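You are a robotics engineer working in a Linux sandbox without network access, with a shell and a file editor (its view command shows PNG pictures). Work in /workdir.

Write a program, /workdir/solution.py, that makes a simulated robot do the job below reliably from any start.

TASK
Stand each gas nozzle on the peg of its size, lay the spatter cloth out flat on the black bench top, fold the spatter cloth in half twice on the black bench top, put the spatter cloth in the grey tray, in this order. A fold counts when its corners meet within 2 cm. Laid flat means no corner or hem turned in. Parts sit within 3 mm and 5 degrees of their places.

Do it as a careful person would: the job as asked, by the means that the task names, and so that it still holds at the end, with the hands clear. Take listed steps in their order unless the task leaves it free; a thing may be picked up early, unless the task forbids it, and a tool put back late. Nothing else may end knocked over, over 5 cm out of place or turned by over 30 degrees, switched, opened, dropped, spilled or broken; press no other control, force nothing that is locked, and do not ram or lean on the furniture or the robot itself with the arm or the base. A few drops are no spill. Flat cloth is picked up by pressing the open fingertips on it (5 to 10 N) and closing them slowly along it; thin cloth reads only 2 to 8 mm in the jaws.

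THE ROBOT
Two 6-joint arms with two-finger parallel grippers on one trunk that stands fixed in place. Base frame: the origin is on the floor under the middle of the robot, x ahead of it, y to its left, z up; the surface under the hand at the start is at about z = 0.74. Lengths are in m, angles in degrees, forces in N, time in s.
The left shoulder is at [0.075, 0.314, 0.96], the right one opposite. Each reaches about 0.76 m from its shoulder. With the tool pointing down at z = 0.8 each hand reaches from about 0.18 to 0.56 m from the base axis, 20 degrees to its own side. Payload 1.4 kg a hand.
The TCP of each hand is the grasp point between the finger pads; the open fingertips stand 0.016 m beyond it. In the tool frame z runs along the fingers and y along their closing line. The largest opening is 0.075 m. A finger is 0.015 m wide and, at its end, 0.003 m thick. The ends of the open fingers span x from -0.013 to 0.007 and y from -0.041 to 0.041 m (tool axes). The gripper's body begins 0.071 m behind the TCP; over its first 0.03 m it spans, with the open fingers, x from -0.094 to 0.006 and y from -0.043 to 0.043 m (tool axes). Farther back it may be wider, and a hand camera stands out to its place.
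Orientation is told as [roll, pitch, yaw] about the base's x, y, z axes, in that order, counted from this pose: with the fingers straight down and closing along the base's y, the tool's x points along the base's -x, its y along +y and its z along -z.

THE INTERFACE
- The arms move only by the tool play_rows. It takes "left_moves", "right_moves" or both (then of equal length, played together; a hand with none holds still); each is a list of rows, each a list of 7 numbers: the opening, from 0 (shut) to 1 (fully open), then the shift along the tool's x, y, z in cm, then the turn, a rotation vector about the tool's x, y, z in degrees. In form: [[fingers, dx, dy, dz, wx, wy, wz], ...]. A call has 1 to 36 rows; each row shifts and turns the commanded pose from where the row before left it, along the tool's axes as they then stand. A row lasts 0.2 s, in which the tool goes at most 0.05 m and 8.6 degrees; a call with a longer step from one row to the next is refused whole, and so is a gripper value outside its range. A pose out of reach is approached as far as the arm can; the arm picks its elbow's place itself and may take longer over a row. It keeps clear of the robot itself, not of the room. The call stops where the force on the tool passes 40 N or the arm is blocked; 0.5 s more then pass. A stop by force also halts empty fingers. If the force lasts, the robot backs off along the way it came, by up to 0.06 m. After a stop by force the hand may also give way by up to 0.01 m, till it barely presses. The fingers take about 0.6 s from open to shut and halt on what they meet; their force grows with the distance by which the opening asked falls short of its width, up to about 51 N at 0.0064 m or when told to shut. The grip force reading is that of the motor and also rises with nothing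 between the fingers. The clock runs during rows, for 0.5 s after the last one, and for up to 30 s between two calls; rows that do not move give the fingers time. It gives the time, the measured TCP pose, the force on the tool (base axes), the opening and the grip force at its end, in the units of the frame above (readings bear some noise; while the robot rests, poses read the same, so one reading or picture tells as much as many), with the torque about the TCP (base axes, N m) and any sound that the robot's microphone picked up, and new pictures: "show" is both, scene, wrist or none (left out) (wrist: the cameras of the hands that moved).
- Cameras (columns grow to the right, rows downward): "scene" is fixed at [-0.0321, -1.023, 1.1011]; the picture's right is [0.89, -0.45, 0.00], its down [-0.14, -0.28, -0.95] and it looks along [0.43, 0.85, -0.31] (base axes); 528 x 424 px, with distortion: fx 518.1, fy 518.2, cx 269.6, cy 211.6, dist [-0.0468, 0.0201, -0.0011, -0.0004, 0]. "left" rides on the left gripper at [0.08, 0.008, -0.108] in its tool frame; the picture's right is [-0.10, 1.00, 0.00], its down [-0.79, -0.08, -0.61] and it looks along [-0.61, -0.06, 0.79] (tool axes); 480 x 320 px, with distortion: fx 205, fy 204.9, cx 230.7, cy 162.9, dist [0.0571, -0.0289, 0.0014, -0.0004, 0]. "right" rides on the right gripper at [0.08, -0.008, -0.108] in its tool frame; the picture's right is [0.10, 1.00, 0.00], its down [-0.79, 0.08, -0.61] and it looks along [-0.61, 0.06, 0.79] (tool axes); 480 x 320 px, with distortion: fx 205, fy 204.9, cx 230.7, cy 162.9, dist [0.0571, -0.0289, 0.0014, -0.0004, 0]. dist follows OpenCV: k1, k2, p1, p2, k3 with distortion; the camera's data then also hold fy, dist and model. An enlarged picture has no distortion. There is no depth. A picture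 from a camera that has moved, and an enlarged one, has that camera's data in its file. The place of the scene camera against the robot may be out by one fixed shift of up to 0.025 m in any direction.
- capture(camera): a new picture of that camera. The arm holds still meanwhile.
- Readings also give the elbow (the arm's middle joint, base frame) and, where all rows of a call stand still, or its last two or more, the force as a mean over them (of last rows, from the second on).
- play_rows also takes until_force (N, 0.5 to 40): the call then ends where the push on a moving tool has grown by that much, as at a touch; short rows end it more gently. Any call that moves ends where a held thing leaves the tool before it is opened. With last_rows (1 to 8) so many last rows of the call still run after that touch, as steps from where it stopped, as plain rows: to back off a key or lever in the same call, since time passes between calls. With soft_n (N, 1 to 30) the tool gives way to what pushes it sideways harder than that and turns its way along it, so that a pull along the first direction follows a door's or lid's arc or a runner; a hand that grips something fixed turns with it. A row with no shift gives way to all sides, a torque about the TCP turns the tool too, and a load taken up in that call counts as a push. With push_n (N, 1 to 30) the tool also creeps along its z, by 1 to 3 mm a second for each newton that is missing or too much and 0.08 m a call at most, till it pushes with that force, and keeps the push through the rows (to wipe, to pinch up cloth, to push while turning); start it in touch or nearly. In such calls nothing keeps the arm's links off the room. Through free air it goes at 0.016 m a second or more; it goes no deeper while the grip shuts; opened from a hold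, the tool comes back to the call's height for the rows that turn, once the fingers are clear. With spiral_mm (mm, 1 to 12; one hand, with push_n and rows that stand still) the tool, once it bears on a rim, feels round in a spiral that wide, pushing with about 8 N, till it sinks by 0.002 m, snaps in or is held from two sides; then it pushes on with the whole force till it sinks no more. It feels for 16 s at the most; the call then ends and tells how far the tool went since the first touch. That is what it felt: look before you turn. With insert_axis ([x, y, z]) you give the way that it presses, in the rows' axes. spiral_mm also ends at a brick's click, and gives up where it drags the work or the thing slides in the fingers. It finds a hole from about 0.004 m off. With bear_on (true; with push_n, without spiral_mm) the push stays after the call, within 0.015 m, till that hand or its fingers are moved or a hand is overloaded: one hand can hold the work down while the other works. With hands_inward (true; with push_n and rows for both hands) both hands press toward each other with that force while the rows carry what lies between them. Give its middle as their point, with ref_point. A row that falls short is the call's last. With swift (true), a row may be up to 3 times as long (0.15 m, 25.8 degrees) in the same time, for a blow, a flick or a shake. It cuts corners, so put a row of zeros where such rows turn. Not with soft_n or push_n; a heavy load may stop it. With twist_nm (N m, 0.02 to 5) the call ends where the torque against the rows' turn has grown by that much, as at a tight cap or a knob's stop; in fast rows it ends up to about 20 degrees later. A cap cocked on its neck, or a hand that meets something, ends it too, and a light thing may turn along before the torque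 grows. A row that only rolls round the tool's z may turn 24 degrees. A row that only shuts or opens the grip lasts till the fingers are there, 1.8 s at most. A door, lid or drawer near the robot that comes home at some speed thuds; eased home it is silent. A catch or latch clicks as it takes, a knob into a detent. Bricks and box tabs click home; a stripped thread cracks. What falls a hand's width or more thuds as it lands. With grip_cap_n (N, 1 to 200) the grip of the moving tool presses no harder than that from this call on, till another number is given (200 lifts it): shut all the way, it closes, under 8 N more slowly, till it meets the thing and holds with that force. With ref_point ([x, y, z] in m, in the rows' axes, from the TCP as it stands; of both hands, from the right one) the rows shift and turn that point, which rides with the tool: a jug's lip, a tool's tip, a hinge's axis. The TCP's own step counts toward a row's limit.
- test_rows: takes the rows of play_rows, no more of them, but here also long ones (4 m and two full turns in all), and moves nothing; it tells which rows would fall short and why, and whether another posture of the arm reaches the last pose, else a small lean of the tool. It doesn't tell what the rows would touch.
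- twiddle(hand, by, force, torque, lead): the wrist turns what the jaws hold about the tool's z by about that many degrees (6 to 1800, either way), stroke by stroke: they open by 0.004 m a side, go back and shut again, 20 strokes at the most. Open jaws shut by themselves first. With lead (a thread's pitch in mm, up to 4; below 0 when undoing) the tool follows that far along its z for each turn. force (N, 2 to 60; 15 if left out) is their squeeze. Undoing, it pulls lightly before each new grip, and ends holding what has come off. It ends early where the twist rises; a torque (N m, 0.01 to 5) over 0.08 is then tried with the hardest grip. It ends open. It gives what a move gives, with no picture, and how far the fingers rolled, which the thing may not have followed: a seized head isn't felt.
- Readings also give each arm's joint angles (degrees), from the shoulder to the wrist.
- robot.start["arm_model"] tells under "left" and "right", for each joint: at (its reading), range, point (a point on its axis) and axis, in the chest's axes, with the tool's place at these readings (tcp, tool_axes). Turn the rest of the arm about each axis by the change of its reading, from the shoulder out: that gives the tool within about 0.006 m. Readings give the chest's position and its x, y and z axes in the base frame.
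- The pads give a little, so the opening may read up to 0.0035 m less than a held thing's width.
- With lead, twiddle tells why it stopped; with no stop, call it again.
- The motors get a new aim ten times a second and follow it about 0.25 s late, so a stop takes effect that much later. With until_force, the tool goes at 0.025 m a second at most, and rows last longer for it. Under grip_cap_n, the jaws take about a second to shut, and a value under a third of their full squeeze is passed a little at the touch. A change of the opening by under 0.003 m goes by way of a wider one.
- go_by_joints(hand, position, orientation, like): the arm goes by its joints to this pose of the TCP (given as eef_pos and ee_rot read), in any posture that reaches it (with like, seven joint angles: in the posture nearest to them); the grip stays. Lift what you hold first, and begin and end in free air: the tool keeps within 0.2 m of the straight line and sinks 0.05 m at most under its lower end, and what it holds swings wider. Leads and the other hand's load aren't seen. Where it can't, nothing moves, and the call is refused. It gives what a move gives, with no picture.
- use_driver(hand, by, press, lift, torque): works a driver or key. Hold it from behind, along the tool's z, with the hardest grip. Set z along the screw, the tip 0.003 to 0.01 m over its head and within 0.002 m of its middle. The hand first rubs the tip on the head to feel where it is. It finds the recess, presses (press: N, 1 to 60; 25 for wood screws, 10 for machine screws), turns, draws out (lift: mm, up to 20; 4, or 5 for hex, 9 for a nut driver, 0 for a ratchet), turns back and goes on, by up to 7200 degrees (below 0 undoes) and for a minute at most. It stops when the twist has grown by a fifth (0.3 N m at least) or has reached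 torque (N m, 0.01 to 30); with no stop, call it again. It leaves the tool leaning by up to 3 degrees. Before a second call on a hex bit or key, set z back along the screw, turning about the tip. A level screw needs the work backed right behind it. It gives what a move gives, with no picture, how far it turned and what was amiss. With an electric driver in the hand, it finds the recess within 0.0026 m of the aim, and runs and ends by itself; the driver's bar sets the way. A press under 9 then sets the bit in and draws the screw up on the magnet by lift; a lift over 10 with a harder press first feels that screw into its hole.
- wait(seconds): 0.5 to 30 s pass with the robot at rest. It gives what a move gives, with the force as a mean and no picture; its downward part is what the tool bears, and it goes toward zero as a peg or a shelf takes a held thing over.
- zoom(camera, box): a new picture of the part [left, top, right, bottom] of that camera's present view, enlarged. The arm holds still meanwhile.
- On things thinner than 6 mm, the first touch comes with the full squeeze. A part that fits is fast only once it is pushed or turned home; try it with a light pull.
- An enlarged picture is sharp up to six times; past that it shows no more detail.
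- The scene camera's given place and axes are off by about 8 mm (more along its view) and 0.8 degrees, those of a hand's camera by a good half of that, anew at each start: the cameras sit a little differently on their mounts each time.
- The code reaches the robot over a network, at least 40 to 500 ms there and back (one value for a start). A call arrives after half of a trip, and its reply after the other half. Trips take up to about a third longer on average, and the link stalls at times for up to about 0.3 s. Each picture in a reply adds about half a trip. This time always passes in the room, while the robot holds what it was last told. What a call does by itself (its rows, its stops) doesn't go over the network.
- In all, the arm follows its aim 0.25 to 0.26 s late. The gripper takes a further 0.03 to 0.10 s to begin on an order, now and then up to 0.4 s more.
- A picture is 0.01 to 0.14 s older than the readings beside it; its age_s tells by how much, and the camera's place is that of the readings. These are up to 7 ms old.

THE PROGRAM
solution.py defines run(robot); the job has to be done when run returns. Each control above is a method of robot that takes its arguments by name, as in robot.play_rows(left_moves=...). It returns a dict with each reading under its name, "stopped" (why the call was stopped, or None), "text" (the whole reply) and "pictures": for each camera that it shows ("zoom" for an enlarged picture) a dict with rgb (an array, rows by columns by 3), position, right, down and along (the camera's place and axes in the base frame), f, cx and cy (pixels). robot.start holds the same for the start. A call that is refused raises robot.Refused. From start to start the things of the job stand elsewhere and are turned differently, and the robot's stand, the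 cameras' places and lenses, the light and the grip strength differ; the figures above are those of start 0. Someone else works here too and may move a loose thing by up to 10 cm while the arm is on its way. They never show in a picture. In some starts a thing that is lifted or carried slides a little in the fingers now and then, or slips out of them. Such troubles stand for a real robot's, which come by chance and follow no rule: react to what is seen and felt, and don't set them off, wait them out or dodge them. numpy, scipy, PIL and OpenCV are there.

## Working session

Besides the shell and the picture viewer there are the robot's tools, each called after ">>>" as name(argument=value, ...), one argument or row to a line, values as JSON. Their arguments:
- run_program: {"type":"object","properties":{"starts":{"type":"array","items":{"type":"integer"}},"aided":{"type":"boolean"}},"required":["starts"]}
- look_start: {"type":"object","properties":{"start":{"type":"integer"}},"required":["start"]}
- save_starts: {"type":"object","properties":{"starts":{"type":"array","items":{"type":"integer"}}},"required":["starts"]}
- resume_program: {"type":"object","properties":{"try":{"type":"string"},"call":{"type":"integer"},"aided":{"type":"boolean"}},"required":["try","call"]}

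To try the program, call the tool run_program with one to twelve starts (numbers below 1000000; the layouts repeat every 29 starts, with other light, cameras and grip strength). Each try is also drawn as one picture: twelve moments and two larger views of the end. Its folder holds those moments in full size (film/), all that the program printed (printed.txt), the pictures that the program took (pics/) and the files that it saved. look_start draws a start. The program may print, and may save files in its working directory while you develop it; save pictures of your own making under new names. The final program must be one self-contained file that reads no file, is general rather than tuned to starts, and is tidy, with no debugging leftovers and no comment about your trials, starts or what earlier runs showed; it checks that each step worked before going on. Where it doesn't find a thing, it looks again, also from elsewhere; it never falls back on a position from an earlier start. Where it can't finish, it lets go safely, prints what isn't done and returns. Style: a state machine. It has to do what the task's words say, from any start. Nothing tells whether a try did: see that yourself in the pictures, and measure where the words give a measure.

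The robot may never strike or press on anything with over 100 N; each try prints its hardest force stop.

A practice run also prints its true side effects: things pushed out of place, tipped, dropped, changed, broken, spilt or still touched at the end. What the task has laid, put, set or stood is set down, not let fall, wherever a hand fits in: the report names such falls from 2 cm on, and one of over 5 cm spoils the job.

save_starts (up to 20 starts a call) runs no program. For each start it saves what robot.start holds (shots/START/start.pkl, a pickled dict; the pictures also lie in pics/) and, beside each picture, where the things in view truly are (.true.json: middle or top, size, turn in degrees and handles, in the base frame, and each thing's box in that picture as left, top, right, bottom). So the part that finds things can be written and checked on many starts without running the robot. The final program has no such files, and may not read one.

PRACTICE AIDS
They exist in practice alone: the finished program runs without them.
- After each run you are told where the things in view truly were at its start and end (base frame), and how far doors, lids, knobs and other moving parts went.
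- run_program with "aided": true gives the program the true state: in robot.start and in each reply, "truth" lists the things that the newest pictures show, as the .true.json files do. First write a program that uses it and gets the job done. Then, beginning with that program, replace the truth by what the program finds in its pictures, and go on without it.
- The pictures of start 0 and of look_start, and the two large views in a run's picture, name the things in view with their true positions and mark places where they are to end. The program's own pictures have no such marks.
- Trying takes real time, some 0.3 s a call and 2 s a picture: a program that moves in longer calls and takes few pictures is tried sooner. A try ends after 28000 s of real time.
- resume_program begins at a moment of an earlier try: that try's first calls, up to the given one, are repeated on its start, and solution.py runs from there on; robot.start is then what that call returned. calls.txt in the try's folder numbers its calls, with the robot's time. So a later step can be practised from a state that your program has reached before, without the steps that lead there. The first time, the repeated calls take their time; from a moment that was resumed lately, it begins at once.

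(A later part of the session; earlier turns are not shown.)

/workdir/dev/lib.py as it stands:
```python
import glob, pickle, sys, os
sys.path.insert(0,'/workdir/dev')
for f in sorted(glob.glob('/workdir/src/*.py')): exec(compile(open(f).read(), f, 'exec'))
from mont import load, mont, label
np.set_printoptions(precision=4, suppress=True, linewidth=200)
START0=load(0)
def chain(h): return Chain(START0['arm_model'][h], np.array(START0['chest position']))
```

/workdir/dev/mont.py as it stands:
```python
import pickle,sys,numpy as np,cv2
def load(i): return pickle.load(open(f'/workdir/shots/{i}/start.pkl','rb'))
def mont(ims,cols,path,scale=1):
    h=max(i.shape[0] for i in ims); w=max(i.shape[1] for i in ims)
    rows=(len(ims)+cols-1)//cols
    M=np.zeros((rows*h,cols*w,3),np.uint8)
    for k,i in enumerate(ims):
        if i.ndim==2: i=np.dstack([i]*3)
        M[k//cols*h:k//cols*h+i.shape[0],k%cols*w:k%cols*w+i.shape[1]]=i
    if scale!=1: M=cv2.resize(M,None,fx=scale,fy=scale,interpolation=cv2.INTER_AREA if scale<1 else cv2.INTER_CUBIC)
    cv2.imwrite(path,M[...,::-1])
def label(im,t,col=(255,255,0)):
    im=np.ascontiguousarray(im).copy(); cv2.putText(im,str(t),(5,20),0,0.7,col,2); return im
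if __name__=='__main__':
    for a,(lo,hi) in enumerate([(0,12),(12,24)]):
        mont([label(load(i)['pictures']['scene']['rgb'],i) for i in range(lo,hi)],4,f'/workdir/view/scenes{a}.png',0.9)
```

```bash
cd /workdir; cat src/30_arm.py src/40_hands.py
```

```text
# ---------------------------------------------------------------- arms

class Chain:
    """The kinematics of one arm."""

    def __init__(self, model, chest):
        self.moving = [k for k, axis in enumerate(model['axis']) if length(axis) > 0.5]
        self.rest = np.radians(model['at'])[self.moving]
        self.low, self.high = np.radians(model['range'])[self.moving].T
        self.points = np.array(model['point'])[self.moving] + chest
        self.axes = np.array([unit(model['axis'][k]) for k in self.moving])
        self.tcp = np.array(model['tcp']) + chest
        self.tool = Rotation.from_matrix(np.array(model['tool_axes']).T).as_matrix()
        self.shoulder = self.points[0]

    def forward(self, joints):
        R, t, axes, points = np.eye(3), np.zeros(3), [], []
        for axis, point, angle in zip(self.axes, self.points, joints - self.rest):
            axes.append(R @ axis)
            points.append(R @ point + t)
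            step = turn(axis * angle)
            R, t = R @ step, t + R @ (point - step @ point)
        p = R @ self.tcp + t
        return p, R @ self.tool, np.vstack([np.cross(axes, p - np.array(points)).T, np.array(axes).T])

    def solve(self, p, R):
        """Joint angles for this pose and whether they reach it."""
        azimuth = heading(p - self.shoulder)
        swing = np.radians([azimuth, azimuth - heading(np.cross(R[:, 1], UP))])
        joints = np.radians([0.0, 30.0, 90.0, 50.0, 90.0, 0.0])
        joints[0] = swing[0] * self.axes[0, 2]
        joints[5] = swing[1] * self.axes[0, 2]
        previous = np.inf
        for count in range(25):
            now, axes, jacobian = self.forward(joints)
            error = np.r_[p - now, 0.2 * cv2.Rodrigues(R @ axes.T)[0].ravel()]
            if length(error) < 5e-4 or (count > 5 and length(error) > 0.97 * previous):
                break
            previous = length(error)
            jacobian[3:] *= 0.2
            step = np.linalg.solve(jacobian.T @ jacobian + 2e-5 * np.eye(6), jacobian.T @ error)
            joints = np.clip(joints + step * min(1.0, 0.5 / np.abs(step).max()), self.low, self.high)
        return joints, length(error) < 5e-4


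def tips_at(place, height, R):
    """The TCP pose that puts the fingertips this high over a place on the bench."""
    return at(place, BENCH + height) - R[:, 2] * TIP, R


def clear_of_stand(eye, place):
    """Whether the robot's stand leaves the view of this place on the bench free."""
    share = (STAND[1] - BENCH) / max(eye[2] - BENCH, 0.01)
    return place[0] + (eye[0] - place[0]) * share > STAND[0]


def rolling_axis(R):
    """The level axis about which a turn raises one fingertip against the other."""
    return unit(np.cross(R[:, 1], UP))


def row_count(shift, swing, step):
    return int(max(1, np.ceil(length(shift) / step), np.ceil(np.degrees(length(swing)) / 7.5)))


class Arm:
    """One arm with its camera. Poses are the true ones, as far as they are known."""

    SIGMA = np.r_[[0.02] * 6, [0.004] * 3, [0.025] * 3, [0.001] * 3, [0.012] * 3]
    STIFFNESS = np.array([80.0, 80.0, 80.0, 10.0, 10.0, 10.0])  # of the joints, N m per radian

    def __init__(self, link, name):
        start = link.robot.start
        self.link, self.name = link, name
        self.side = 1 if name == 'left' else -1
        self.chain = Chain(link.model[name], np.array(start['chest position']))
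        self.grip = min(1.0, self.width / FULL_OPENING)
        self.offsets = np.zeros(len(self.SIGMA))  # of the joints, in base axes, in tool axes
        self.shift = np.zeros(3)  # of the fingers against the camera
        self.roll = 0.0  # at which both fingertips last bore alike
        p, R = self.reading()
        self.lens = View(link.picture(name))
        self.mount_p, self.mount_R = R.T @ (self.lens.p - p), R.T @ self.lens.R

    def value(self, key):
        return self.link.reading[f'{self.name}_{key}']

    @property
    def width(self):
        return self.value('gripper_width')

    def reading(self):
        return np.array(self.value('eef_pos')), from_angles(*self.value('ee_rot'))

    def joints(self):
        return np.radians(self.value('joint angles'))[self.chain.moving]

    def error_basis(self, joints):
        _, R, jacobian = self.chain.forward(joints)
        return np.hstack([jacobian, np.eye(6), np.kron(np.eye(2), R)])

    def pose(self):
        p, R = self.reading()
        error = self.error_basis(self.joints()) @ self.offsets
        return p + error[:3], turn(error[3:]) @ R

    def as_read(self, p, R):
        error = self.error_basis(self.chain.solve(p, R)[0]) @ self.offsets
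        return p - error[:3], turn(-error[3:]) @ R

    def reaches(self, p, R):
        """Whether the pose lies in reach with some room to every limit."""
        chain = self.chain
        joints, solved = chain.solve(np.asarray(p, float), R)
        if solved:
            joints, solved = chain.solve(*self.as_read(p, R))
        room = np.minimum(joints - chain.low, chain.high - joints).min()
        return solved and room > np.radians(4) and joints[2] > np.radians(36)

    def tips(self):
        p, R = self.pose()
        return p + R[:, 2] * TIP

    def camera(self):
        p, R = self.pose()
        return p + R @ (self.mount_p - self.shift)

    def bodies(self):
        """Convex pieces that cover the gripper and its camera."""
        p, R = self.pose()
        wrist = np.array(list(itertools.product((-0.1, 0.11), (-0.06, 0.06), (-0.06, -0.2))))
        return [body @ R.T + p for body in gripper_bodies(self.width) + [wrist]]

    def yielding(self, force):
        """The change of the command that makes the tool press down where it stands."""
        jacobian = self.chain.forward(self.joints())[2]
        return -force * (jacobian / self.STIFFNESS) @ jacobian[2]

    def tip_moment(self):
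        """The torque that tells which fingertip bears more."""
        R = self.pose()[1]
        moment = np.array(self.value('moment')) - np.cross(R[:, 2] * TIP, self.value('ft_force'))
        return float(moment @ rolling_axis(R))

    def rows(self, path, step=0.04, counts=None):
        """Rows through the poses (p, R, grip) of a path; counts fixes the rows of each leg."""
        rows, (p, R) = [], self.reading()
        for leg, (goal_p, goal_R, grip) in enumerate(path):
            goal_p, goal_R = self.as_read(np.asarray(goal_p, float), goal_R)
            swing = turn_vector(R.T @ goal_R)
            number = counts[leg] if counts else row_count(goal_p - p, swing, step)
            for k in range(number):
                shift = (R @ turn(swing * k / number)).T @ (goal_p - p) * 100 / number
                rows.append([grip, *shift, *np.degrees(swing / number)])
            p, R = goal_p, goal_R
        return rows

    def play(self, rows, **options):
        return self.link.play({self: rows}, **options)

    def move(self, p, R=None, grip=None, step=0.04, within=0.012, tries=3):
        """Goes straight to a pose, and on until it is there; tells whether it got there."""
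        R = self.pose()[1] if R is None else R
        grip = self.grip if grip is None else grip
        for _ in range(tries):
            self.play(self.rows([(p, R, grip)], step))
            now_p, now_R = self.pose()
            if length(now_p - p) < within and length(turn_vector(now_R.T @ R)) < 0.02 + 3 * within:
                return True
        return False

    def travel(self, p, R, grip=None, height=0.87):
        """Goes to a pose in free air, by way of a safe height."""
        grip = self.grip if grip is None else grip
        now_p, now_R = self.pose()
        path = []
        if now_p[2] < height - 0.015:
            path.append((at(now_p, height), now_R, self.grip))
        if now_p[0] < 0.27 and abs(now_p[1]) < 0.3 and length((p - now_p)[:2]) > 0.1:
            path.append(([0.29, now_p[1], max(height, now_p[2])], now_R, self.grip))
        start_yaw, end_yaw = (heading(np.cross(axes[:, 1], UP)) for axes in (now_R, R))
        if abs(start_yaw - end_yaw) > 120:
            middle = at((now_p + p) / 2, max(height, (now_p[2] + p[2]) / 2))
            path.append((middle, pointing((start_yaw + end_yaw) / 2, 10), grip))
        if p[2] < height - 0.015:
            path.append((at(p, height), R, grip))
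        self.play(self.rows(path + [(p, R, grip)], 0.045))
        return length(self.pose()[0] - p) < 0.012 or self.move(p, R, grip, tries=2)

    def set_grip(self, opening, **options):
        return self.play([[opening / FULL_OPENING, 0, 0, 0, 0, 0, 0]], **options)

    def park(self):
        place = at(self.chain.shoulder + [0.17, 0.18 * self.side, 0], 0.96)
        if length(self.pose()[0] - place) > 0.03:
            self.travel(place, pointing(25 * self.side), 1.0, height=0.9)

    def leaning(self, p, R, lean):
        """The axes R leant away from the shoulder, which lengthens the reach."""
        outward = unit(at(p - self.chain.shoulder, 0))
        return turn(np.cross(outward, UP) * np.radians(lean)) @ R

    def eased(self, p, R):
        """The pose leant about its fingertips as little as the reach asks."""
        tips = p + R[:, 2] * TIP
        for lean in range(0, 61, 3):
            axes = self.leaning(tips, R, lean)
            if self.reaches(tips - axes[:, 2] * TIP, axes):
                return tips - axes[:, 2] * TIP, axes
        return p, R

    def viewpoint(self, target, distance, yaw, lowest=0.86):
        """A pose in reach from which the camera sees the target above the fingers."""
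        sight = self.mount_p + self.mount_R @ unit([0.0, -0.42, 1.0]) * distance
        options = [(lean, off) for lean in (0, 8, 16, 24, 32, 40, 48, -10)
                   for off in (0, 15, -15, 30, -30, 50, -50)]
        for lean, off in sorted(options, key=lambda o: abs(o[0]) + 0.6 * abs(o[1])):
            R = self.leaning(target, pointing(yaw + off), lean)
            p = target - R @ sight
            p = at(p, max(p[2], lowest))
            if self.reaches(p, R):
                return p, R
        return None

    def look_at(self, target, distance, yaw):
        pose = self.viewpoint(target, distance, yaw)
        if pose is None:
            return None
        self.travel(*pose, grip=1.0)
        return self.look()

    def tilt_for(self, place, height, yaw, least=0):
        """The least forward tilt with which the fingertips reach this high over the place."""
        for tilt in range(least, 81, 5):
            if self.reaches(*tips_at(place, height, pointing(yaw, tilt))):
                return tilt
        raise Trouble(f'the {self.name} hand does not reach the cloth')

    def tilted(self, place, yaw, least=0):
        """The least tilted axes with a level closing line for work at a place on the bench."""
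        return pointing(yaw, max(self.tilt_for(place, height, yaw, least) for height in (0.0, 0.08)))

    def stretched(self, place, height, R):
        """The pose with the fingertips over the place, leant as far as the reach asks."""
        for lean in range(0, 81, 4):
            pose = tips_at(place, height, self.leaning(at(place, 0), R, lean))
            if self.reaches(*pose):
                return pose
        raise Trouble(f'the {self.name} hand does not reach far enough')

    def reach_out(self, p, yaw, grip=1.0):
        self.travel(*self.stretched(p, p[2] - BENCH - TIP, pointing(yaw)), grip=grip)

    def look_from(self, p, yaw, grip=1.0):
        self.reach_out(p, yaw, grip)
        return self.look()

    def look(self, around=None, margin=0.0):
        """A picture, enlarged to the given points if there are any."""
        box = None
        if around is not None:
            lens = copy.copy(self.lens)
            lens.p, lens.R = self.camera(), self.pose()[1] @ self.mount_R
            pixels = np.clip(lens.pixels(around), 0, lens.size)
            pad = 2 * margin * lens.f / max(0.08, lens.local(around)[:, 2].mean())
            size = lens.size * np.clip(((np.ptp(pixels, axis=0) + pad) / lens.size).max(), 0.2, 0.9)
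            corner = np.clip((pixels.min(0) + pixels.max(0) - size) / 2, 0, lens.size - size)
            box = [int(value) for value in (*corner, *(corner + size))]
        view = View(self.link.picture(self.name, box))
        view.read_R = view.R @ self.mount_R.T
        view.read_p = view.p - view.read_R @ self.mount_p
        view.arm, view.basis, view.opening = self, self.error_basis(self.joints()), self.width
        return self.placed(view)

    def placed(self, view):
        """The view with its camera where it is now believed to have been."""
        error = view.basis @ self.offsets
        view.tool_p, view.tool_R = view.read_p + error[:3], turn(error[3:]) @ view.read_R
        view.p = view.tool_p + view.tool_R @ (self.mount_p - self.shift)
        view.R = view.tool_R @ self.mount_R
        view.hidden = np.zeros_like(view.hidden)
        for body in gripper_bodies(view.opening):
            view.hide(body @ view.tool_R.T + view.tool_p)
        return view

    def find_fingers(self, views):
        """Measures how the camera sits on its mount from views with the fingers open."""
        light = np.mean([view.light for view in views], axis=0)
        shift, share = finger_shift(views[0], light, self.mount_R.T, -self.mount_R.T @ self.mount_p,
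                                    views[0].opening)
        if share > 0.6:
            self.shift = shift
        return share > 0.6


class Link:
    """The calls to the robot and its latest readings."""

    def __init__(self, robot):
        self.robot, self.reading = robot, robot.start
        self.model = robot.start['arm_model']

    def picture(self, camera, box=None):
        if box is None:
            return self.robot.capture(camera=camera)['pictures'][camera]
        return self.robot.zoom(camera=camera, box=box)['pictures']['zoom']

    def play(self, moves, **options):
        """Plays the rows of one or both arms; tells why they were stopped, if they were."""
        for first in range(0, len(next(iter(moves.values()))), 36):
            part = {arm: [[float(value) for value in row] for row in rows[first:first + 36]]
                    for arm, rows in moves.items()}
            self.reading = self.robot.play_rows(
                **{f'{arm.name}_moves': rows for arm, rows in part.items()}, **options)
            for arm, rows in part.items():
                arm.grip = rows[-1][0]
            if self.reading['stopped']:
                return self.reading['stopped']
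        return None

    def wait(self, seconds):
        self.reading = self.robot.wait(seconds=seconds)


class Calibration:
    """Estimates the strip's place and both arms' offsets from all views of the strip."""

    LOOSENESS = np.diag(np.r_[[0.0012] * 3, [0.004] * 3] ** 2)

    def __init__(self, arms, strip):
        self.arms, self.first, self.strip = arms, strip, strip
        self.equations = []

    def add(self, view, fit):
        self.add_all([(view, fit)])

    def add_all(self, sightings):
        """Takes in fits of the strip to views that their arms have just placed."""
        self.equations += [self.equation(view, fit) for view, fit in sightings]
        sigma = np.r_[Arm.SIGMA, Arm.SIGMA, 0.05, 0.05, 0.2]
        matrix = np.diag(sigma ** -2) + sum(a.T @ w @ a for a, w, _ in self.equations)
        state = np.linalg.solve(matrix, sum(a.T @ w @ b for a, w, b in self.equations))
        for arm, offsets in zip(self.arms, state[:-3].reshape(2, -1)):
            arm.offsets = offsets
        self.strip = Strip(*(self.first.pose + state[-3:]))

    def equation(self, view, fit):
        arm, count = view.arm, len(Arm.SIGMA)
        to_tool = lever(view.tool_p - view.p)
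        from_tool = np.linalg.inv(to_tool)
        information = from_tool.T @ fit.information @ from_tool
        information = np.linalg.solve(np.eye(6) + information @ self.LOOSENESS, information)
        sliding = lever(view.tool_p - self.strip.p)[:, [0, 1, 5]]
        row = np.zeros((6, 2 * count + 3))
        row[:, count * self.arms.index(arm):][:, :count] = view.basis
        row[:, -3:] = -sliding
        seen = (to_tool @ fit.x + view.basis @ arm.offsets
                - sliding @ (self.strip.pose - self.first.pose))
        return row, information, seen


# ---------------------------------------------------------------- handling cloth

STILL = [0.0] * 6


class Hands:
    """One or two arms that move in step."""

    def __init__(self, *arms):
        self.arms, self.link = arms, arms[0].link

    def follow(self, legs, grip, step=0.03, **options):
        """Goes through legs of one pose for each arm."""
        counts, last = [], [arm.pose() for arm in self.arms]
        legs = [[arm.eased(np.asarray(p, float), R) for arm, (p, R) in zip(self.arms, leg)] for leg in legs]
        for leg in legs:
            counts.append(max(row_count(np.subtract(p, p0), turn_vector(R0.T @ R), step)
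                              for (p0, R0), (p, R) in zip(last, leg)))
            last = leg
        return self.link.play({arm: arm.rows([(*leg[k], grip) for leg in legs], counts=counts)
                               for k, arm in enumerate(self.arms)}, **options)

    def go(self, legs, grip, step=0.03):
        """Like follow, but makes sure that the hands get there."""
        for _ in range(3):
            stopped = self.follow(legs, grip, step)
            if stopped:
                raise Trouble(f'a move was stopped: {stopped}')
            gaps = [length(arm.pose()[0] - p) for arm, (p, _) in zip(self.arms, legs[-1])]
            if max(gaps) < 0.025:
                return
            legs = legs[-1:]
        raise Trouble('the hands do not get to their places')

    def hover(self, goals, height, opening):
        """Brings the fingertips over (place, axes), by way of a safe height."""
        ends = [tips_at(place, height, R) for place, R in goals]
        poses, legs = [arm.pose() for arm in self.arms], []
        if max(length((p - end)[:2]) for (p, _), (end, _) in zip(poses, ends)) > 0.06:
            legs.append([(at(p, max(p[2], 0.86)), R) for p, R in poses])
            legs.append([([max(end[0], 0.3), end[1] + 0.02 * arm.side, 0.87], R)
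                         for arm, (end, R) in zip(self.arms, ends)])
        self.go(legs + [ends], opening / FULL_OPENING, 0.045)

    def nudge(self, changes, grip, count):
        """Rows that shift and turn each arm's command by a small change (base axes)."""
        moves = {}
        for arm, change in zip(self.arms, changes):
            R = arm.reading()[1]
            moves[arm] = [[grip, *(R.T @ change[:3] * 100 / count),
                           *np.degrees(R.T @ change[3:] / count)]] * count
        return moves

    def play(self, *parts):
        return self.link.play({arm: sum((part[arm] for part in parts), []) for arm in self.arms})

    def grips(self, values):
        return {arm: [[value, *STILL] for value in values] for arm in self.arms}

    def press(self, goals, opening, force, top):
        """Sets the open fingertips down at (place, axes) so that both bear alike."""
        grip = opening / FULL_OPENING
        slopes = [R[2, 1] for _, R in goals]
        goals = [(place, turn(rolling_axis(R) * arm.roll) @ R)
                 for arm, (place, R) in zip(self.arms, goals)]
        for height, step in ((0.04, 0.03), (0.012, 0.015), (0.012, 0.015)):
            self.follow([[tips_at(place, top + height, R) for place, R in goals]], grip, step)
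        gaps = [np.r_[tips_at(place, top, R)[0] - arm.pose()[0], turn_vector(R @ arm.pose()[1].T)]
                for arm, (place, R) in zip(self.arms, goals)]
        presses = [arm.yielding(force) for arm in self.arms]
        self.play(self.nudge(gaps, grip, 4), self.nudge(presses, grip, 6), self.grips([grip] * 2))
        rolls = [0.0] * len(self.arms)
        for _ in range(7):
            changes = []
            for k, arm in enumerate(self.arms):
                lack, lean = force - arm.value('ft_force')[2], arm.tip_moment()
                uneven = abs(lean) > 0.25 * force * opening and lack < force / 2
                if uneven and rolls[k] is not None:
                    turned = rolls[k] * lean < 0
                    roll = -rolls[k] / 2 if turned else rolls[k] or np.sign(lean) * 0.011
                    rolls[k] = roll if abs(roll) > 0.004 else None
                else:
                    roll = 0.0
                changes.append(arm.yielding(np.clip(lack, -6, 6) * (abs(lack) > 2))
                               + np.r_[0, 0, 0, rolling_axis(arm.pose()[1]) * roll])
            if not np.any(changes):
                break
            self.play(self.nudge(changes, grip, 2), self.grips([grip]))
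        for arm, slope in zip(self.arms, slopes):
            arm.roll = float(np.clip(arm.pose()[1][2, 1] - slope, -0.035, 0.035))
        return presses

    def closing(self, arm, count, draw, rise):
        """Rows that shut the jaws; with a draw, that fingertip stands still and higher by the rise."""
        R, width = arm.reading()[1], arm.width
        widths = np.linspace(width, 0, count + 1)
        rolls = np.diff(np.minimum(rise / np.maximum(widths, 0.001), 0.18)) * np.sign(R[:2, 1] @ draw)
        rows = []
        for grip, roll in zip(widths[1:] / FULL_OPENING, rolls):
            swing = rolling_axis(R) * roll
            shift = at(draw, 0) * width / 2 / count - np.cross(swing, R[:, 2] * TIP)
            rows.append([min(grip, 1.0), *(R.T @ shift * 100), *np.degrees(R.T @ swing)])
            R = turn(swing) @ R
        return rows

    def pinch(self, goals, opening, force=8.0, top=0.002, draws=None, rise=0.0):
        """Presses the open fingertips on the cloth and shuts them slowly along it."""
        presses = self.press(goals, opening, force, top)
        draws = draws or [np.zeros(2)] * len(self.arms)
        for _ in range(3):
            count = int(max(arm.width for arm in self.arms) / 0.0045) + 1
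            closing = {arm: self.closing(arm, count, draw, rise) for arm, draw in zip(self.arms, draws)}
            if not self.play(closing, self.grips([0.0] * 2)):
                break
            again = self.nudge(presses, 0.0, 4)
            self.play({arm: [[arm.width / FULL_OPENING, *row[1:]] for row in rows]
                       for arm, rows in again.items()})
        self.play(self.nudge([-press for press in presses], 0.0, 3))

    def let_go(self, opening=0.04, rise=0.08):
        grip = opening / FULL_OPENING
        self.play(self.grips([grip * share for share in (0.25, 0.5, 0.75, 1, 1)]))
        self.rise(rise, grip)

    def rise(self, height, grip):
        self.follow([[(p + UP * height, R) for p, R in (arm.pose() for arm in self.arms)]], grip, 0.02)

    def set_down(self, goals, top, force):
        """Brings the shut fingertips down on the cloth at (place, axes) to bear with this force."""
        for _ in range(2):
            self.follow([[tips_at(place, top + 0.012, R) for place, R in goals]], 0.0, 0.015)
        changes = [np.r_[0, 0, BENCH + top - arm.tips()[2], 0, 0, 0] + arm.yielding(force)
                   for arm in self.arms]
        self.play(self.nudge(changes, 0.0, 5), self.grips([0.0] * 2))

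    def lift_off(self, force, height=0.09):
        self.play(self.nudge([np.r_[0, 0, 0.006, 0, 0, 0] - arm.yielding(force)
                              for arm in self.arms], 0.0, 3))
        self.rise(height, 0.0)

    def slide(self, legs, top, force=4.0):
        """Presses the shut fingertips on the cloth and takes it through legs of (place, axes)."""
        self.hover(legs[0], 0.06, 0.0)
        self.set_down(legs[0], top, force)
        for leg in legs[1:]:
            lacks = [np.clip(force - arm.value('ft_force')[2], -4, 3) for arm in self.arms]
            goals = [tips_at(place, arm.tips()[2] - BENCH, R) for arm, (place, R) in zip(self.arms, leg)]
            extra = [arm.yielding(0.7 * lack) for arm, lack in zip(self.arms, lacks)]
            self.follow([[(p + more[:3], turn(more[3:]) @ R)
                          for (p, R), more in zip(goals, extra)]], 0.0, 0.012)
        self.lift_off(force)
```

```bash
cd /workdir; cat src/10_head.py src/50_survey.py src/60_nozzles.py; cat dev/y4.py
```

```text
"""Stand the gas nozzles on their pegs, lay the spatter cloth flat, fold it twice
and put it in the grey tray.

Everything is found with the hand cameras. The bolted peg strip serves as the
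target that tells how far each hand really lies from its readings. The job is a
state machine (class Job); each state checks its result and names the next one.
"""
import collections
import copy
import itertools

import cv2
import numpy as np
from scipy.ndimage import map_coordinates
from scipy.spatial.transform import Rotation

BENCH = 0.74
STAND = (0.165, 0.85)  # the front edge of the robot's own table: x, z
UP = np.array([0.0, 0.0, 1.0])
FULL_OPENING = 0.075
TIP = 0.016  # how far the fingertips stand beyond the TCP

PLATE = np.array([0.351, 0.0727, 0.011])  # length, width, thickness of the peg strip
PEG_HEIGHT = 0.015
SIZES = (10, 13, 16, 19, 22, 25)
PEG_X = {size: (i - 2.5) * 0.053 - 0.0028 for i, size in enumerate(SIZES)}

LONG, SHORT = 0.44, 0.35  # the sides of the cloth
TRAY_SIDE, TRAY_HEIGHT = 0.28, 0.035


class Trouble(Exception):
    """A step did not work; the state machine decides what to try next."""


# ---------------------------------------------------------------- geometry

def turn(vector):
    return cv2.Rodrigues(np.asarray(vector, float))[0]


def turn_vector(matrix):
    return Rotation.from_matrix(matrix).as_rotvec()


def from_angles(roll, pitch, yaw):
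    matrix = Rotation.from_euler('xyz', [roll, pitch, yaw], degrees=True).as_matrix()
    return matrix @ np.diag([-1.0, 1.0, -1.0])


def pointing(yaw, tilt=0.0):
    """Tool axes with a level closing line and the fingers tilted forward."""
    return from_angles(0.0, -tilt, yaw)


def length(vector):
    return float(np.linalg.norm(vector))


def unit(vector):
    return np.asarray(vector, float) / (length(vector) + 1e-12)


def at(point, z):
    return np.array([point[0], point[1], z], float)


def heading(vector):
    return float(np.degrees(np.arctan2(vector[1], vector[0])))


def direction(degrees):
    return np.array([np.cos(np.radians(degrees)), np.sin(np.radians(degrees))])


def across(vector):
    return np.array([-vector[1], vector[0]])


def wrapped(degrees, period=360.0):
    return (degrees + period / 2) % period - period / 2


def ring(radius, z, x=0.0, count=32):
    angles = np.linspace(0, 2 * np.pi, count, endpoint=False)
    return np.c_[x + radius * np.cos(angles), radius * np.sin(angles), np.full(count, z)]


def rectangle(middle, yaw, along, wide):
    """Its corners, anticlockwise from the left one at the back end."""
    ahead, left = direction(yaw) * along / 2, across(direction(yaw)) * wide / 2
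    return np.asarray(middle[:2]) + np.array([left - ahead, -left - ahead, ahead - left, ahead + left])


def round_trip(corners, count=30):
    """Points all along the sides of a polygon."""
    return np.linspace(corners, np.roll(corners, -1, axis=0), count, endpoint=False).reshape(-1, 2)


def mirrored(point, origin, way):
    offset = point - origin
    return origin + 2 * (offset @ way) * way - offset


def lever(offset):
    """Maps a small shift and turn about a point to one about a point at this offset."""
    matrix = np.eye(6)
    matrix[:3, 3:] = np.cross(np.eye(3), offset).T
    return matrix


# ---------------------------------------------------------------- the survey

class Survey:
    """Finds the peg strip and learns from it how the hands lie against their readings."""

    FIRST_LOOKS = [(0.33, 0.22, 75), (0.33, 0.40, -75), (0.33, 0.05, 75), (0.40, 0.30, 0),
                   (0.25, 0.45, 0), (0.30, -0.05, 0)]
    # along and across the strip, the camera's distance, the hand's yaw
    LEFT_LOOKS = [(0.0, 0.06, 0.3, 70), (-0.03, 0.08, 0.27, -75), (0.05, 0.0, 0.24, -10),
                  (-0.08, -0.02, 0.22, -40)]
    # the hand's place against the strip's near end, its height and its yaw
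    RIGHT_LOOKS = [(0.08, -0.2, 0.93, 75), (0.02, -0.13, 0.86, 20), (0.12, -0.1, 0.88, 45),
                   (0.04, -0.17, 0.92, -30)]

    def __init__(self, left, right):
        self.left, self.right = left, right
        self.calibration, self.views = None, []

    @property
    def strip(self):
        return self.calibration.strip

    def make(self):
        self.right.park()
        self.views = [self.find_strip()]
        for x, y, distance, yaw in self.LEFT_LOOKS:
            self.take(self.left.look_at(self.strip.point(x, y), distance, yaw))
        self.left.park()
        for x, y, z, yaw in self.RIGHT_LOOKS:
            p = at(self.strip.point(-PLATE[0] / 2) + [x, y, 0], z)
            self.take(self.right.look_from(p, yaw))
        return self.refine()

    def find_strip(self):
        for x, y, yaw in self.FIRST_LOOKS:
            view = self.left.look_from([x, y, 0.97], yaw)
            rough = spot_strip(view)
            if rough is None:
                continue
            ways = [Strip(*rough.pose[:2], rough.pose[2] + half) for half in (0, np.pi)]
            fit, strip = max(((way.search(view, (0.012, 0.04)), way) for way in ways),
                             key=lambda pair: pair[0].hits)
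            if fit.share > 0.5 and fit.hits > 60:
                self.calibration = Calibration([self.left, self.right], strip)
                self.calibration.add(view, fit)
                return view
        raise Trouble('the peg strip is not to be seen')

    def take(self, view):
        if view is not None:
            self.views.append(view)
            self.learn(view, (0.008, 0.04))

    def learn(self, view, sigma):
        fit = self.strip.search(view.arm.placed(view), sigma)
        if fit.share > 0.5 and fit.hits > 40:
            self.calibration.add(view, fit)
            return True
        return False

    def refine(self):
        """Goes through all views again with the cameras' mounts measured."""
        arms = [self.left, self.right]
        for arm in arms:
            arm.find_fingers([view for view in self.views if view.arm is arm])
        self.calibration = Calibration(arms, self.strip)
        found = [self.strip.search(view.arm.placed(view), (0.006, 0.02)) for view in self.views]
        good = [(view, fit) for view, fit in zip(self.views, found)
                if fit.share > 0.5 and fit.hits > 40]
        self.calibration.add_all(good)
        return all(sum(view.arm is arm for view, _ in good) >= 2 for arm in arms)


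# ---------------------------------------------------------------- standing the nozzles

def nozzle_grasp(size, foot, R):
    """The TCP that holds the round foot of an upright nozzle just behind the fingertips."""
    height = nozzle_height(size) / 4 + 0.005 * length(R[:2, 2])
    return foot + UP * height - R[:, 2] * (TIP - 0.006)


def nozzle_opening(size, room):
    return 2 * (nozzle_radius(size) + room)


class NozzleWork:
    """Finds the nozzles and stands them on their pegs with one hand."""

    # along and across the strip, the hand's yaw
    LOOKS = [(-0.09, 0.15, 0), (0.07, 0.17, 60), (0.04, 0.15, -60), (-0.16, 0.26, 45),
             (0.0, 0.33, 60), (0.0, -0.08, -50), (-0.2, 0.02, 0)]
    HOVER = 0.075

    def __init__(self, arm, strip, room):
        self.arm, self.strip, self.room = arm, strip, room
        self.loose, self.seated = {}, set()

    def search(self):
        """Looks round until every nozzle is accounted for."""
        self.loose = {}
        for x, y, yaw in self.LOOKS:
            view = self.arm.look_at(self.strip.point(x, y), 0.3, yaw)
            if view is None:
                continue
            self.room.add(view)
            clearance = self.room.clearances(low_things=False)
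            for spot in brown_spots(view):
                known = any(length((spot - other.p)[:2]) < 0.025 for other in self.loose.values())
                if not known and not self.strip.covers(spot) and clearance([spot])[0] > -0.01:
                    nozzle = self.identify(spot)
                    if nozzle is not None and nozzle.size not in self.seated:
                        self.loose[nozzle.size] = nozzle
            if len(self.loose) + len(self.seated) == len(SIZES):
                break

    def identify(self, place, margin=0.04):
        """The nozzle that an enlarged picture shows near this place, or None."""
        view = self.arm.look([at(place, BENCH + 0.02)], margin)
        spots = [spot for spot in brown_spots(view) if length((spot - place)[:2]) < 0.025]
        if not spots:
            return None
        nozzle = standing_nozzle(view, min(spots, key=lambda spot: length((spot - place)[:2])))
        return nozzle if nozzle.fits else None

    def best_yaw(self, size, foot, tilt, room, liked, clearance):
        """The yaw that keeps the hand clearest of other things there, with that clearance."""
        others = [(other.size, other.p) for other in self.loose.values() if other.size != size]
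        others += [(other, self.strip.seat(other)) for other in self.seated]
        body = gripper_points(nozzle_opening(size, room))
        outward, options = heading(foot - self.arm.chain.shoulder), []
        for yaw in outward + np.arange(-100, 101, 10):
            R = pointing(yaw, tilt)
            points = body @ R.T + nozzle_grasp(size, foot, R)
            gaps = [0.012, (clearance(points) + 0.2 * (points[:, 2] - BENCH)).min() - 0.01]
            for other, p in others:
                beside = np.linalg.norm((points - p)[:, :2], axis=1) - nozzle_radius(other)
                gaps.append(np.maximum(beside, points[:, 2] - p[2] - nozzle_height(other)).min())
            if foot[2] < BENCH + PLATE[2] / 2:
                beside = np.abs((points - self.strip.p) @ self.strip.R) - PLATE * [0.5, 0.5, 1]
                gaps.append(beside.max(1).min())
            options.append((min(gaps) - abs(yaw - liked) * 3e-5, yaw))
        for gap, yaw in sorted(options, reverse=True):
            R = pointing(yaw, tilt)
            p = nozzle_grasp(size, foot, R)
            if self.arm.reaches(p, R) and self.arm.reaches(p + UP * self.HOVER, R):
                return gap, yaw
        return -np.inf, outward

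    def plan(self, nozzle):
        """The worth of the best way to move this nozzle, and the hand's axes at both ends."""
        clearance = self.room.clearances(low_things=False)
        seat, plans = self.strip.seat(nozzle.size), []
        for tilt in (0, 10, 20, 28, 35, 41, 46, 49):
            put_gap, put_yaw = self.best_yaw(nozzle.size, seat, tilt, 0.005, 0, clearance)
            if put_gap > -np.inf:
                gap, yaw = self.best_yaw(nozzle.size, nozzle.p, tilt, 0.008, put_yaw, clearance)
                plans.append((min(gap, put_gap, 0.008), pointing(yaw, tilt), pointing(put_yaw, tilt)))
                if plans[-1][0] >= 0.008:
                    break
        return max(plans, key=lambda plan: plan[0])

    def choose(self):
        """The largest nozzle that can be taken freely, else the one with the most room."""
        options = []
        for size in sorted(self.loose, reverse=True):
            options.append((*self.plan(self.loose[size]), size))
            if options[-1][0] >= 0.008:
                break
        worth, take_R, put_R, size = max(options, key=lambda option: option[0])
        if worth < -0.01:
            raise Trouble('no nozzle can be taken')
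        return size, take_R, put_R

    def take(self, size, R):
        """Picks the nozzle up; gives its foot and axis in the tool's axes."""
        arm, opening = self.arm, nozzle_opening(size, 0.008)
        nozzle = self.loose.pop(size)
        above = nozzle_grasp(size, nozzle.p, R) + UP * self.HOVER
        arm.travel(above, R, opening / FULL_OPENING, height=0.84)
        for height in (0.03, 0.0):
            nozzle = self.identify(nozzle.p, 0.03)
            if nozzle is None or nozzle.size != size:
                raise Trouble(f'the {size} mm nozzle is not where it was')
            goal = nozzle_grasp(size, nozzle.p, R) + UP * height
            arm.move(goal + UP * 0.003, R, step=0.012, tries=1)
        arm.move(goal, R, step=0.005, within=0.002)
        p, R = arm.pose()
        arm.set_grip(0.0, grip_cap_n=self.GRIP)
        if abs(arm.width - 2 * nozzle_radius(size) + 0.001) > 0.003:
            self.release(size)
            raise Trouble(f'the {size} mm nozzle is not in the fingers')
        foot = R.T @ (nozzle.p - p) * [1, 0, 1]
        arm.move(p + UP * self.HOVER, R, step=0.02, tries=1)
        return foot, unit(R.T @ UP * [1, 0, 1])

    GRIP = 200

    def holds(self, size):
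        if self.arm.width < 2 * nozzle_radius(size) - 0.008:
            raise Trouble(f'the {size} mm nozzle has slipped out')

    def aim(self, size, foot, axis):
        """The pose that seats the held nozzle, from pictures of the peg and of the fingers."""
        arm = self.arm
        view = arm.look()
        fit = self.strip.fit(view, (0.002, 0.008), (6, 4, 3, 2))
        change = fit.x if fit.share > 0.4 and fit.hits > 30 else np.zeros(6)
        back = turn(change[3:]).T
        top = self.strip.seat(size) + UP * PEG_HEIGHT
        top = view.p + back @ (top - view.p - change[:3])
        p, R = view.tool_p, view.tool_R
        view = arm.look([p + R @ (foot + axis * 0.015)], 0.028)
        held = Nozzle(view, size, p + R @ foot, R @ axis, [0.001, 0.001, 0.003, 0.03, 0.03, 0.001],
                      (20, 12, 7, 4, 2.5))
        self.seen = fit, held, R.T @ (held.p - p) - foot
        if held.fits:
            foot, axis = R.T @ (held.p - p), R.T @ held.axis
        R = turn(np.cross(R @ axis, back @ UP)) @ R
        return top - UP * PEG_HEIGHT - R @ foot, R

    def put(self, size, R, foot, axis):
        arm = self.arm
        home = self.strip.seat(size) - R @ foot
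        arm.travel(home + UP * 0.065, R, height=0.84)
        for _ in range(3):
            self.holds(size)
            arm.move(home + UP * (PEG_HEIGHT + 0.018), R, step=0.015, within=0.004, tries=2)
            self.holds(size)
            home, R = self.aim(size, foot, axis)
            if self.insert(home, R):
                self.release(size)
                return
        self.release(size)
        raise Trouble(f'the {size} mm nozzle does not go on its peg')

    def insert(self, home, R):
        """Lowers the nozzle over the peg; tells whether it went home."""
        arm = self.arm
        for height in (0.01, 0.005, 0.003, 0.003, 0.003, 0.003, 0.003):
            arm.move(home + UP * (PEG_HEIGHT + height), R, step=0.005, tries=1)
            if height < 0.004 and length((arm.pose()[0] - home)[:2]) < 0.0007:
                break
        for height in (0.009, 0.0, -0.002):
            arm.move(home + UP * height, R, step=0.003, tries=1)
        if (arm.pose()[0] - home)[2] > 0.006:
            arm.play([[0.0, *STILL]] * 3, push_n=10, spiral_mm=4,
                     insert_axis=[float(value) for value in R.T @ -UP])
        return (arm.pose()[0] - home)[2] < 0.006

    def release(self, size):
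        grip = nozzle_opening(size, 0.005) / FULL_OPENING
        p, R = self.arm.pose()
        self.arm.set_grip(grip * FULL_OPENING)
        self.arm.move(p + UP * 0.065, R, step=0.015, tries=1)

    def sits(self, size):
        """Whether an enlarged picture shows the right nozzle down on this peg."""
        seat = self.strip.seat(size)
        view = self.arm.look([seat + UP * 0.02], 0.035)
        nozzle = standing_nozzle(view, seat, seat[2], [size])
        self.sat = nozzle
        return nozzle.fits and length(nozzle.p - seat) < 0.006

    def move_one(self):
        size, take_R, put_R = self.choose()
        self.put(size, put_R, *self.take(size, take_R))
        if not self.sits(size):
            raise Trouble(f'the {size} mm nozzle is not seen on its peg')
        self.seated.add(size)
SEED = 0
def creep(arm, v):
    R = arm.reading()[1]; arm.play([[0.0, *(R.T @ np.array(v) * 100), 0, 0, 0]])
NAMES = dict(zip(SIZES, 'ten thirteen sixteen nineteen twenty-two twenty-five'.split()))
def true_off(N, size):
    y.L.look(); T = y.spy.pics[-1]['truth']
    t = [t for t in T if t['name'].startswith(NAMES[size] + ' millimetre gas')]
    if not t: return None
    t = t[0]; c = np.array(t.get('centre', t.get('middle')))
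    return m1(c - N.strip.seat(size) - UP * nozzle_height(size) / 2), t.get('tilt')
def insert(N, home, R, size, off):
    arm = y.L; top = home + UP * PEG_HEIGHT + off; n0 = y.spy.n
    E = lambda: top - arm.pose()[0]
    arm.move(top + UP * .01, R, step=.004, tries=1)
    for k in range(12):
        e = E(); dz = np.clip(e[2] + .0025, -.002, .001)
        if length(e[:2]) < .0007 and dz > -.001: break
        creep(arm, at(np.clip(.55 * e, -.002, .002), dz))
    log('   above', m1(-E()), true_off(N, size)); s = f'a{k}'
    z0, sent = arm.pose()[0][2], 0.0
    lag = lambda: arm.pose()[0][2] - z0 + sent
    for k in range(12):
        creep(arm, at(.5 * E(), -.0015)); sent += .0015
        if lag() > .004 or E()[2] > .006: break
    t = true_off(N, size); log('   touch', m1(-E()), t, m1(lag())); s += f' e{m1(-E())} T{t}'
    if E()[2] < .006:
        zc = arm.pose()[0][2]
        pts = [np.zeros(2)] + [direction(a) * .0015 for a in range(0, 360, 60)] + [direction(a) * .003 for a in range(0, 360, 30)]
        for i, q in enumerate(pts):
            for _ in range(3):
                e = E()[:2] + q
                if length(e) < .0006 and _: break
                dz = -.001 if arm.value('ft_force')[2] < 3 else .0007 if arm.value('ft_force')[2] > 7 else 0
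                creep(arm, at(np.clip(.7 * e, -.0015, .0015), dz))
                if arm.pose()[0][2] < zc - .003: break
            log('   pt', i, m1(q), m1(-E()), true_off(N, size) if size in (25, 13) else '')
            if arm.pose()[0][2] < zc - .003: break
        s += f' pt{i}'
    for k in range(8):
        z = arm.pose()[0][2]; creep(arm, [0, 0, -.003])
        if arm.value('ft_force')[2] > 8 and z - arm.pose()[0][2] < .001: break
    t = true_off(N, size); log('   end', m1(arm.pose()[0] - home), t)
    both(size, f't{round(np.degrees(np.arccos(-R[2,2])))}', s.replace(', ', ','), f'z{m1(arm.pose()[0] - home)[2]} Tz{t and t[0][2]} c{y.spy.n - n0}')
    return (arm.pose()[0] - home)[2] < .007
def put(N, size, R, foot, axis):
    arm = N.arm; home = N.strip.seat(size) - R @ foot
    arm.travel(home + UP * 0.065, R, height=0.84)
    for k in range(2):
        N.holds(size)
        arm.move(home + UP * (PEG_HEIGHT + 0.018), R, step=0.012, within=0.004, tries=2); N.holds(size)
        home, R = N.aim(size, foot, axis)
        if insert(N, home, R, size, np.zeros(3)): break
    N.release(size)
def nozzles2(y):
    NozzleWork.put = put
    N = NozzleWork(y.L, y.strip, y.room); y.R.park(); N.search()
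    for _ in range(7):
        if len(N.seated) == 6: break
        try:
            if not N.loose: N.search()
            if not N.loose: break
            N.move_one()
        except Trouble as t:
            both(f"#{y.spy.n}", 'TROUBLE', t); N.search()
    y.L.park()
def go(y):
    y.calibrate(); nozzles2(y)
```

```bash
cd /workdir; cat dev/yj.py dev/y21.py; for s in 16 17 21 28 6; do echo == $s; cut -c1-220 runs/079_start$s/printed.txt | head -40; done
```

```text
# the Job with true states logged
def cs(v): return str(v).replace(', ', ',')
def K(tag=''): return y.cloth(tag, log)
def short(k): return cs(mm(np.array([length((k[i] - k[i-3])[:2]) for i in range(4)]) - [LONG, SHORT] * 2))
def rel(k, way):
    k = k.copy(); k[:, :2] = k[:, :2] @ np.array([way, across(way)]).T; return k
def g1(k): return cs(mm(k[0, :2] - k[3, :2])) + cs(mm(k[1, :2] - k[2, :2]))
def g2(k):
    k = rel(k, direction(middle_and_yaw(J.corners)[1] + getattr(J, 'off', 0))); o = k[1] * [1, 1, 0] + [0, 0, .74]
    return f'M{max(mm([length(a-b) for a in k for b in k]))} ' + ''.join(cs(mm(k[i] - o)) for i in (0, 3, 2))
PW = []
def setup(y):
    global J, both
    old = both
    def both(*a): (log if ' pinch' in str(a[0]) else old)(*a)
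    wrap(Hands, 'pinch', lambda h, r, *a, **k: PW.append('/'.join(str(m1(arm.width)) for arm in h.arms)))
    def say(t):
        both(f'#{y.spy.n}', t, *PW); PW.clear()
    def seen(c): return cs(mm(side_lengths(c))) + f'b{max(mm([q.blunt for q in c]))}'
    def flat(j, r):
        k = K('flat')
        if y.spy.n > 40: say(f'L{short(k)} s{seen(j.corners)} x{cs(mm(k[:2, 0] - j.cloth.near))}{mm(k[2:, 0].mean() - j.cloth.near)}')
    wrap(Job, 'check_flat', flat)
    def half(j, r):
        k = K('half'); log('  seen', seen(j.corners))
        if r != j.fold_second: say(f'f1 {g1(k)} imb{cs(mm(j.cloth.note))} s{seen(j.corners)} {r.__name__[:6]}')
    wrap(Job, 'check_halved', half)
    wrap(Job, 'fold_second', lambda j, r: say(f'f2 y{round(middle_and_yaw(j.corners)[1])} ' + g2(K('f2'))))
    def slid(h, r, *a, **k):
        if h.arms == (y.L,): y.L.look([at(J.corners[3].p, BENCH)], .05); say(' w ' + g2(K('wiped')))
    wrap(Hands, 'slide', slid)
    def held(w, *a): y.L.look(); K('held')
    wrap(ClothWork, 'comb_out', before=held); wrap(ClothWork, 'shed', before=held)
    def quart(j, r):
        k = K('q'); log('  seen', seen(j.corners))
        if r != j.turn_to_tray: say(f'q {g2(k)} s{seen(j.corners)} {r.__name__[:6]}')
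    wrap(Job, 'check_quartered', quart)
    def tray(j, r):
        k = K('tray'); t = j.cloth.room.tray; say(f'tray {g2(k)} out{mm(np.abs((k[:, :2] - t.p) @ np.array([t.way, across(t.way)]).T).max())} seen{mm(j.cloth.note)}')
    wrap(Job, 'check_tray', tray)
    J = Job(y.spy); y.L, y.R, y.link = J.left, J.right, J.left.link
    wrap(Job, 'free_hands', before=lambda j: log(f'#{y.spy.n} FREE', traceback.format_exc()))
    y.calibrate(); J.nozzles = NozzleWork(y.L, y.strip, y.room)
    return J
exec(open('/workdir/dev/yj.py').read())
STARTS = [1,2,3,5,6,10,14,16,17,21,24,28]
def go(y):
    i = STARTS.index(y.k); J = setup(y)
    if i % 2: ClothWork.COMB = None
    if i // 2 % 2: ClothWork.END = EdgePinch(0.042, 0.031, 0.002, 0.0009)
    both('shed' if i % 2 else 'comb', ClothWork.END.bite)
    J.done = 1; J.rules[J.lay_flat] = (6, J.check_flat); J.rules[J.unfold] = (1, J.check_flat); J.rules[J.wipe] = (2, J.check_quartered)
    J.run(J.find_tray)
== 16
shed 0.031
#47 L[-20,-6,-1,0] s[411,353,446,350]b7 x[-46,-14]316 2.3 3.0
#76 L[-3,-34,-5,4] s[442,337,441,357]b5 x[-29,-26]307 2.6/2.6
#105 L[-2,-34,-4,4] s[441,337,438,356]b8 x[-30,-22]309 2.3/2.3
#135 L[0,-37,-3,5] s[442,332,442,358]b7 x[-28,-16]312 2.3/2.3
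#169 L[-1,-34,-2,4] s[440,332,443,362]b5 x[-35,-24]305 2.3/2.3
#203 L[-1,-37,-3,4] s[440,331,444,361]b5 x[-37,-17]306 2.3/2.3
Not done: lay the cloth flat; fold the cloth once; fold the cloth twice; put the cloth in the tray
real 679
== 17
comb 0.044
#42 L[-16,-4,-1,-10] s[424,359,451,343]b15 x[-37,3]324 2.0 2.3
#82 L[0,-37,-5,4] s[445,337,444,352]b15 x[-18,-22]313 2.3/2.3
#139 L[-1,-36,-4,4] s[443,340,451,362]b5 x[-24,-26]309 0.0/1.9 2.3
fold_first: the cloth is not held at its middle
#166 L[-15,-64,0,-69] s[424,291,448,285]b8 x[1,-6]281 2.6/2.6
#198 L[-6,-125,-45,-142] s[422,261,440,264]b9 x[270,305]72 2.4/0.0 2.4
#233 L[-2,-160,-42,-124] s[431,269,449,283]b5 x[259,241]43 2.4/2.4
#269 L[-2,-165,-50,-147] s[436,270,447,268]b4 x[243,242]50 2.3/2.1
Not done: lay the cloth flat; fold the cloth once; fold the cloth twice; put the cloth in the tray
real 949
== 21
shed 0.044
lay_flat: a move was stopped: stopped in row 2 (left hand): the arm was blocked; the commanded pose is now the measured one
#42 L[-113,-106,-233,-36] s[336,298,340,299]b202 x[8,57]233 3.2 3.0
#71 L[-155,-155,-66,-73] s[465,230,468,259]b165 x[242,61]130 2.9/4.0
lay_flat: the hands do not get to their places
#81 L[-155,-155,-66,-73] s[462,225,466,258]b150 x[242,61]130
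#106 L[-141,-186,-79,-99] s[453,220,456,266]b138 x[230,58]116 2.1/3.0
lay_flat: a corner of the cloth is not where it was
#117 L[-141,-186,-79,-99] s[450,269,450,269]b120 x[230,58]116
#138 L[-102,-201,-99,-99] s[373,290,404,287]b133 x[252,54]104 2.9/2.7
Not done: lay the cloth flat; fold the cloth once; fold the cloth twice; put the cloth in the tray
real 597
== 28
shed 0.031
#54 L[-266,-122,-226,-10] s[248,255,291,289]b14 x[-31,12]274 2.6/0.0 4.9
lay_flat: the hands do not get to their places
#61 L[-266,-122,-226,-10] s[252,290,289,297]b19 x[-31,12]274
#94 L[-270,-119,-259,-66] s[342,304,308,249]b56 x[-61,36]231 2.1/5.2
lay_flat: a corner of the cloth is not where it was
#129 L[-330,-267,-270,-105] s[288,276,286,299]b113 x[97,201]271 2.1
lay_flat: the fingers get no hold on the cloth
#191 L[-326,-256,-264,-134] s[257,286,277,288]b82 x[103,213]273 1.6/0.0 0.0 0.0
lay_flat: the fingers get no hold on the cloth
#256 L[-327,-238,-263,-154] s[257,259,253,282]b78 x[102,212]276 4.7/0.0 0.0 0.0
Not done: lay the cloth flat; fold the cloth once; fold the cloth twice; put the cloth in the tray
real 1029
== 6
comb 0.044
#42 L[-16,-3,-3,1] s[422,344,442,351]b6 x[-40,-6]325 2.3 2.3
#75 L[-2,-28,-7,3] s[442,350,443,354]b5 x[-32,-13]315 2.6/2.6
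#101 f1 [-6,8][-2,7] imb[-1,2] s[176,438,174,449]b10 turn_l 2.3/2.3
#161 f2 y-11 M154 [-123,-82,5][2,3,15][4,4,3] 2.3/6.6
#180  w M109 [-94,-6,27][13,8,10][6,4,3]
#192  w M17 [9,-2,15][13,7,10][6,4,3]
#214 q M16 [8,-1,13][12,6,10][6,4,3] s[200,215,186,212]b7 put_in
#235 tray M29 [-22,7,20][0,1,18][3,3,6] out109 seen139 3.3
real 801
```

```bash
cd /workdir; cat dev/top.py dev/pk.py; ls runs/079_start16/pics | head -50; ls runs/079_start16
```

```text
# top.py out cols run=#n,n ... : rectified views with true corners
import sys; exec(open('/workdir/dev/lib.py').read())
import re
class Fake:
    def __init__(s, P): s.P = P; s.start = dict(START0, **P[0]['state']); s.start['arm_model'] = START0['arm_model']
def rig(run):
    P = pickle.load(open(f'/workdir/runs/{run}/log.pkl', 'rb')); k = int(run.split('start')[-1])
    cal = glob.glob(f'/workdir/runs/{run}/cal.pkl') or sorted(glob.glob(f'/workdir/runs/*_start{k}/cal.pkl'))
    cal = pickle.load(open(cal[-1], 'rb')); link = Link(Fake(P)); arms = {}
    for h, off, sh in (('left', cal[0], cal[1]), ('right', cal[2], cal[3])):
        p = next(p for p in P if p['cam'] == h and p['box'] is None); link.reading = p['state']; link.picture = lambda *a, p=p: p
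        arms[h] = Arm(link, h); arms[h].offsets, arms[h].shift = off, sh
    def view(p):
        link.reading = p['state']; link.picture = lambda *a: p
        return arms[p['cam']].look()
    return P, view, arms, Strip(*cal[4])
def truth(P, n):
    for p in sorted(P, key=lambda p: abs(p['n'] - n + .1)):
        for t in p['truth'] or []:
            if 'own_corners' in t: return np.array(t['own_corners'])
if __name__ == '__main__':
    ims = []
    for a in sys.argv[3:]:
        run, sel = a.split('='); P, view, _, _ = rig(run)
        for p in P:
            if p['n'] in map(int, sel[1:].split(',')) and p['cam'] != 'scene':
                v = view(p); K = truth(P, p['n']); y0 = round(K[1, 1] - .23, 2)
                g = Grid((.26, y0), (.68, y0 + .3), .001); im, seen = v.from_above(v.rgb, g, .745); im = im.copy(); im[~seen] //= 4
                for x in np.arange(.3, .68, .05): im[int(g.cell([[x, 0]])[0][0]), ::4] = 255
                for i, q in enumerate(K): cv2.circle(im, tuple(g.cell(q[None, :2])[0][::-1].round().astype(int).tolist()), 3, [(255,0,0),(0,255,0),(0,255,255),(255,0,255)][i], -1)
                ims.append(label(np.ascontiguousarray(im[::-1, ::-1]), f"{run.split('start')[-1]} #{p['n']} {p['cam'][0]}"))
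    mont(ims, int(sys.argv[2]), f'/workdir/view/{sys.argv[1]}.png', 1)
#!/usr/bin/env python3
# pk.py out cols scale run:idx,idx,... (indices into log.pkl pictures, negative ok; 'all' or a:b)
import sys,pickle,cv2,glob
sys.path.insert(0,'/workdir/dev')
from mont import mont,label
out,cols,sc=sys.argv[1],int(sys.argv[2]),float(sys.argv[3]); ims=[]
for a in sys.argv[4:]:
    run,sel=a.split('=')
    P=pickle.load(open(f'/workdir/runs/{run}/log.pkl','rb'))
    if ':' in sel: lo,hi=sel.split(':'); S=P[int(lo or 0):int(hi) if hi else None]
    elif sel[0]=='#': S=[p for p in P if p['n'] in map(int,sel[1:].split(','))]
    else: S=[P[int(i)] for i in sel.split(',')]
    for p in S:
        im=p['rgb']
        if im.shape[0]!=320: im=cv2.resize(im,(int(im.shape[1]*320/im.shape[0]),320),interpolation=cv2.INTER_AREA)
        ims.append(label(im.copy(),f"{run.split('start')[-1]} #{p['n']} {p['cam'][0]}"))
mont(ims,cols,f'/workdir/view/{out}.png',sc)
000_left.json
000_left.png
000_right.json
000_right.png
000_scene.json
000_scene.png
001_left.json
001_left.png
002_right.json
002_right.png
005_right.json
005_right.png
009_left.json
009_left.png
010_scene.json
010_scene.png
012_zoom.json
012_zoom.png
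024_zoom.json
024_zoom.png
050_left.json
050_left.png
053_left.json
053_left.png
055_left.json
055_left.png
058_left.json
058_left.png
059_scene.json
059_scene.png
061_zoom.json
061_zoom.png
062_zoom.json
062_zoom.png
080_zoom.json
080_zoom.png
081_zoom.json
081_zoom.png
095_left.json
095_left.png
096_scene.json
096_scene.png
098_zoom.json
098_zoom.png
099_zoom.json
099_zoom.png
115_zoom.json
115_zoom.png
116_zoom.json
116_zoom.png
calls.txt
film
film.png
log.pkl
log.txt
pics
printed.txt
solution.py
```

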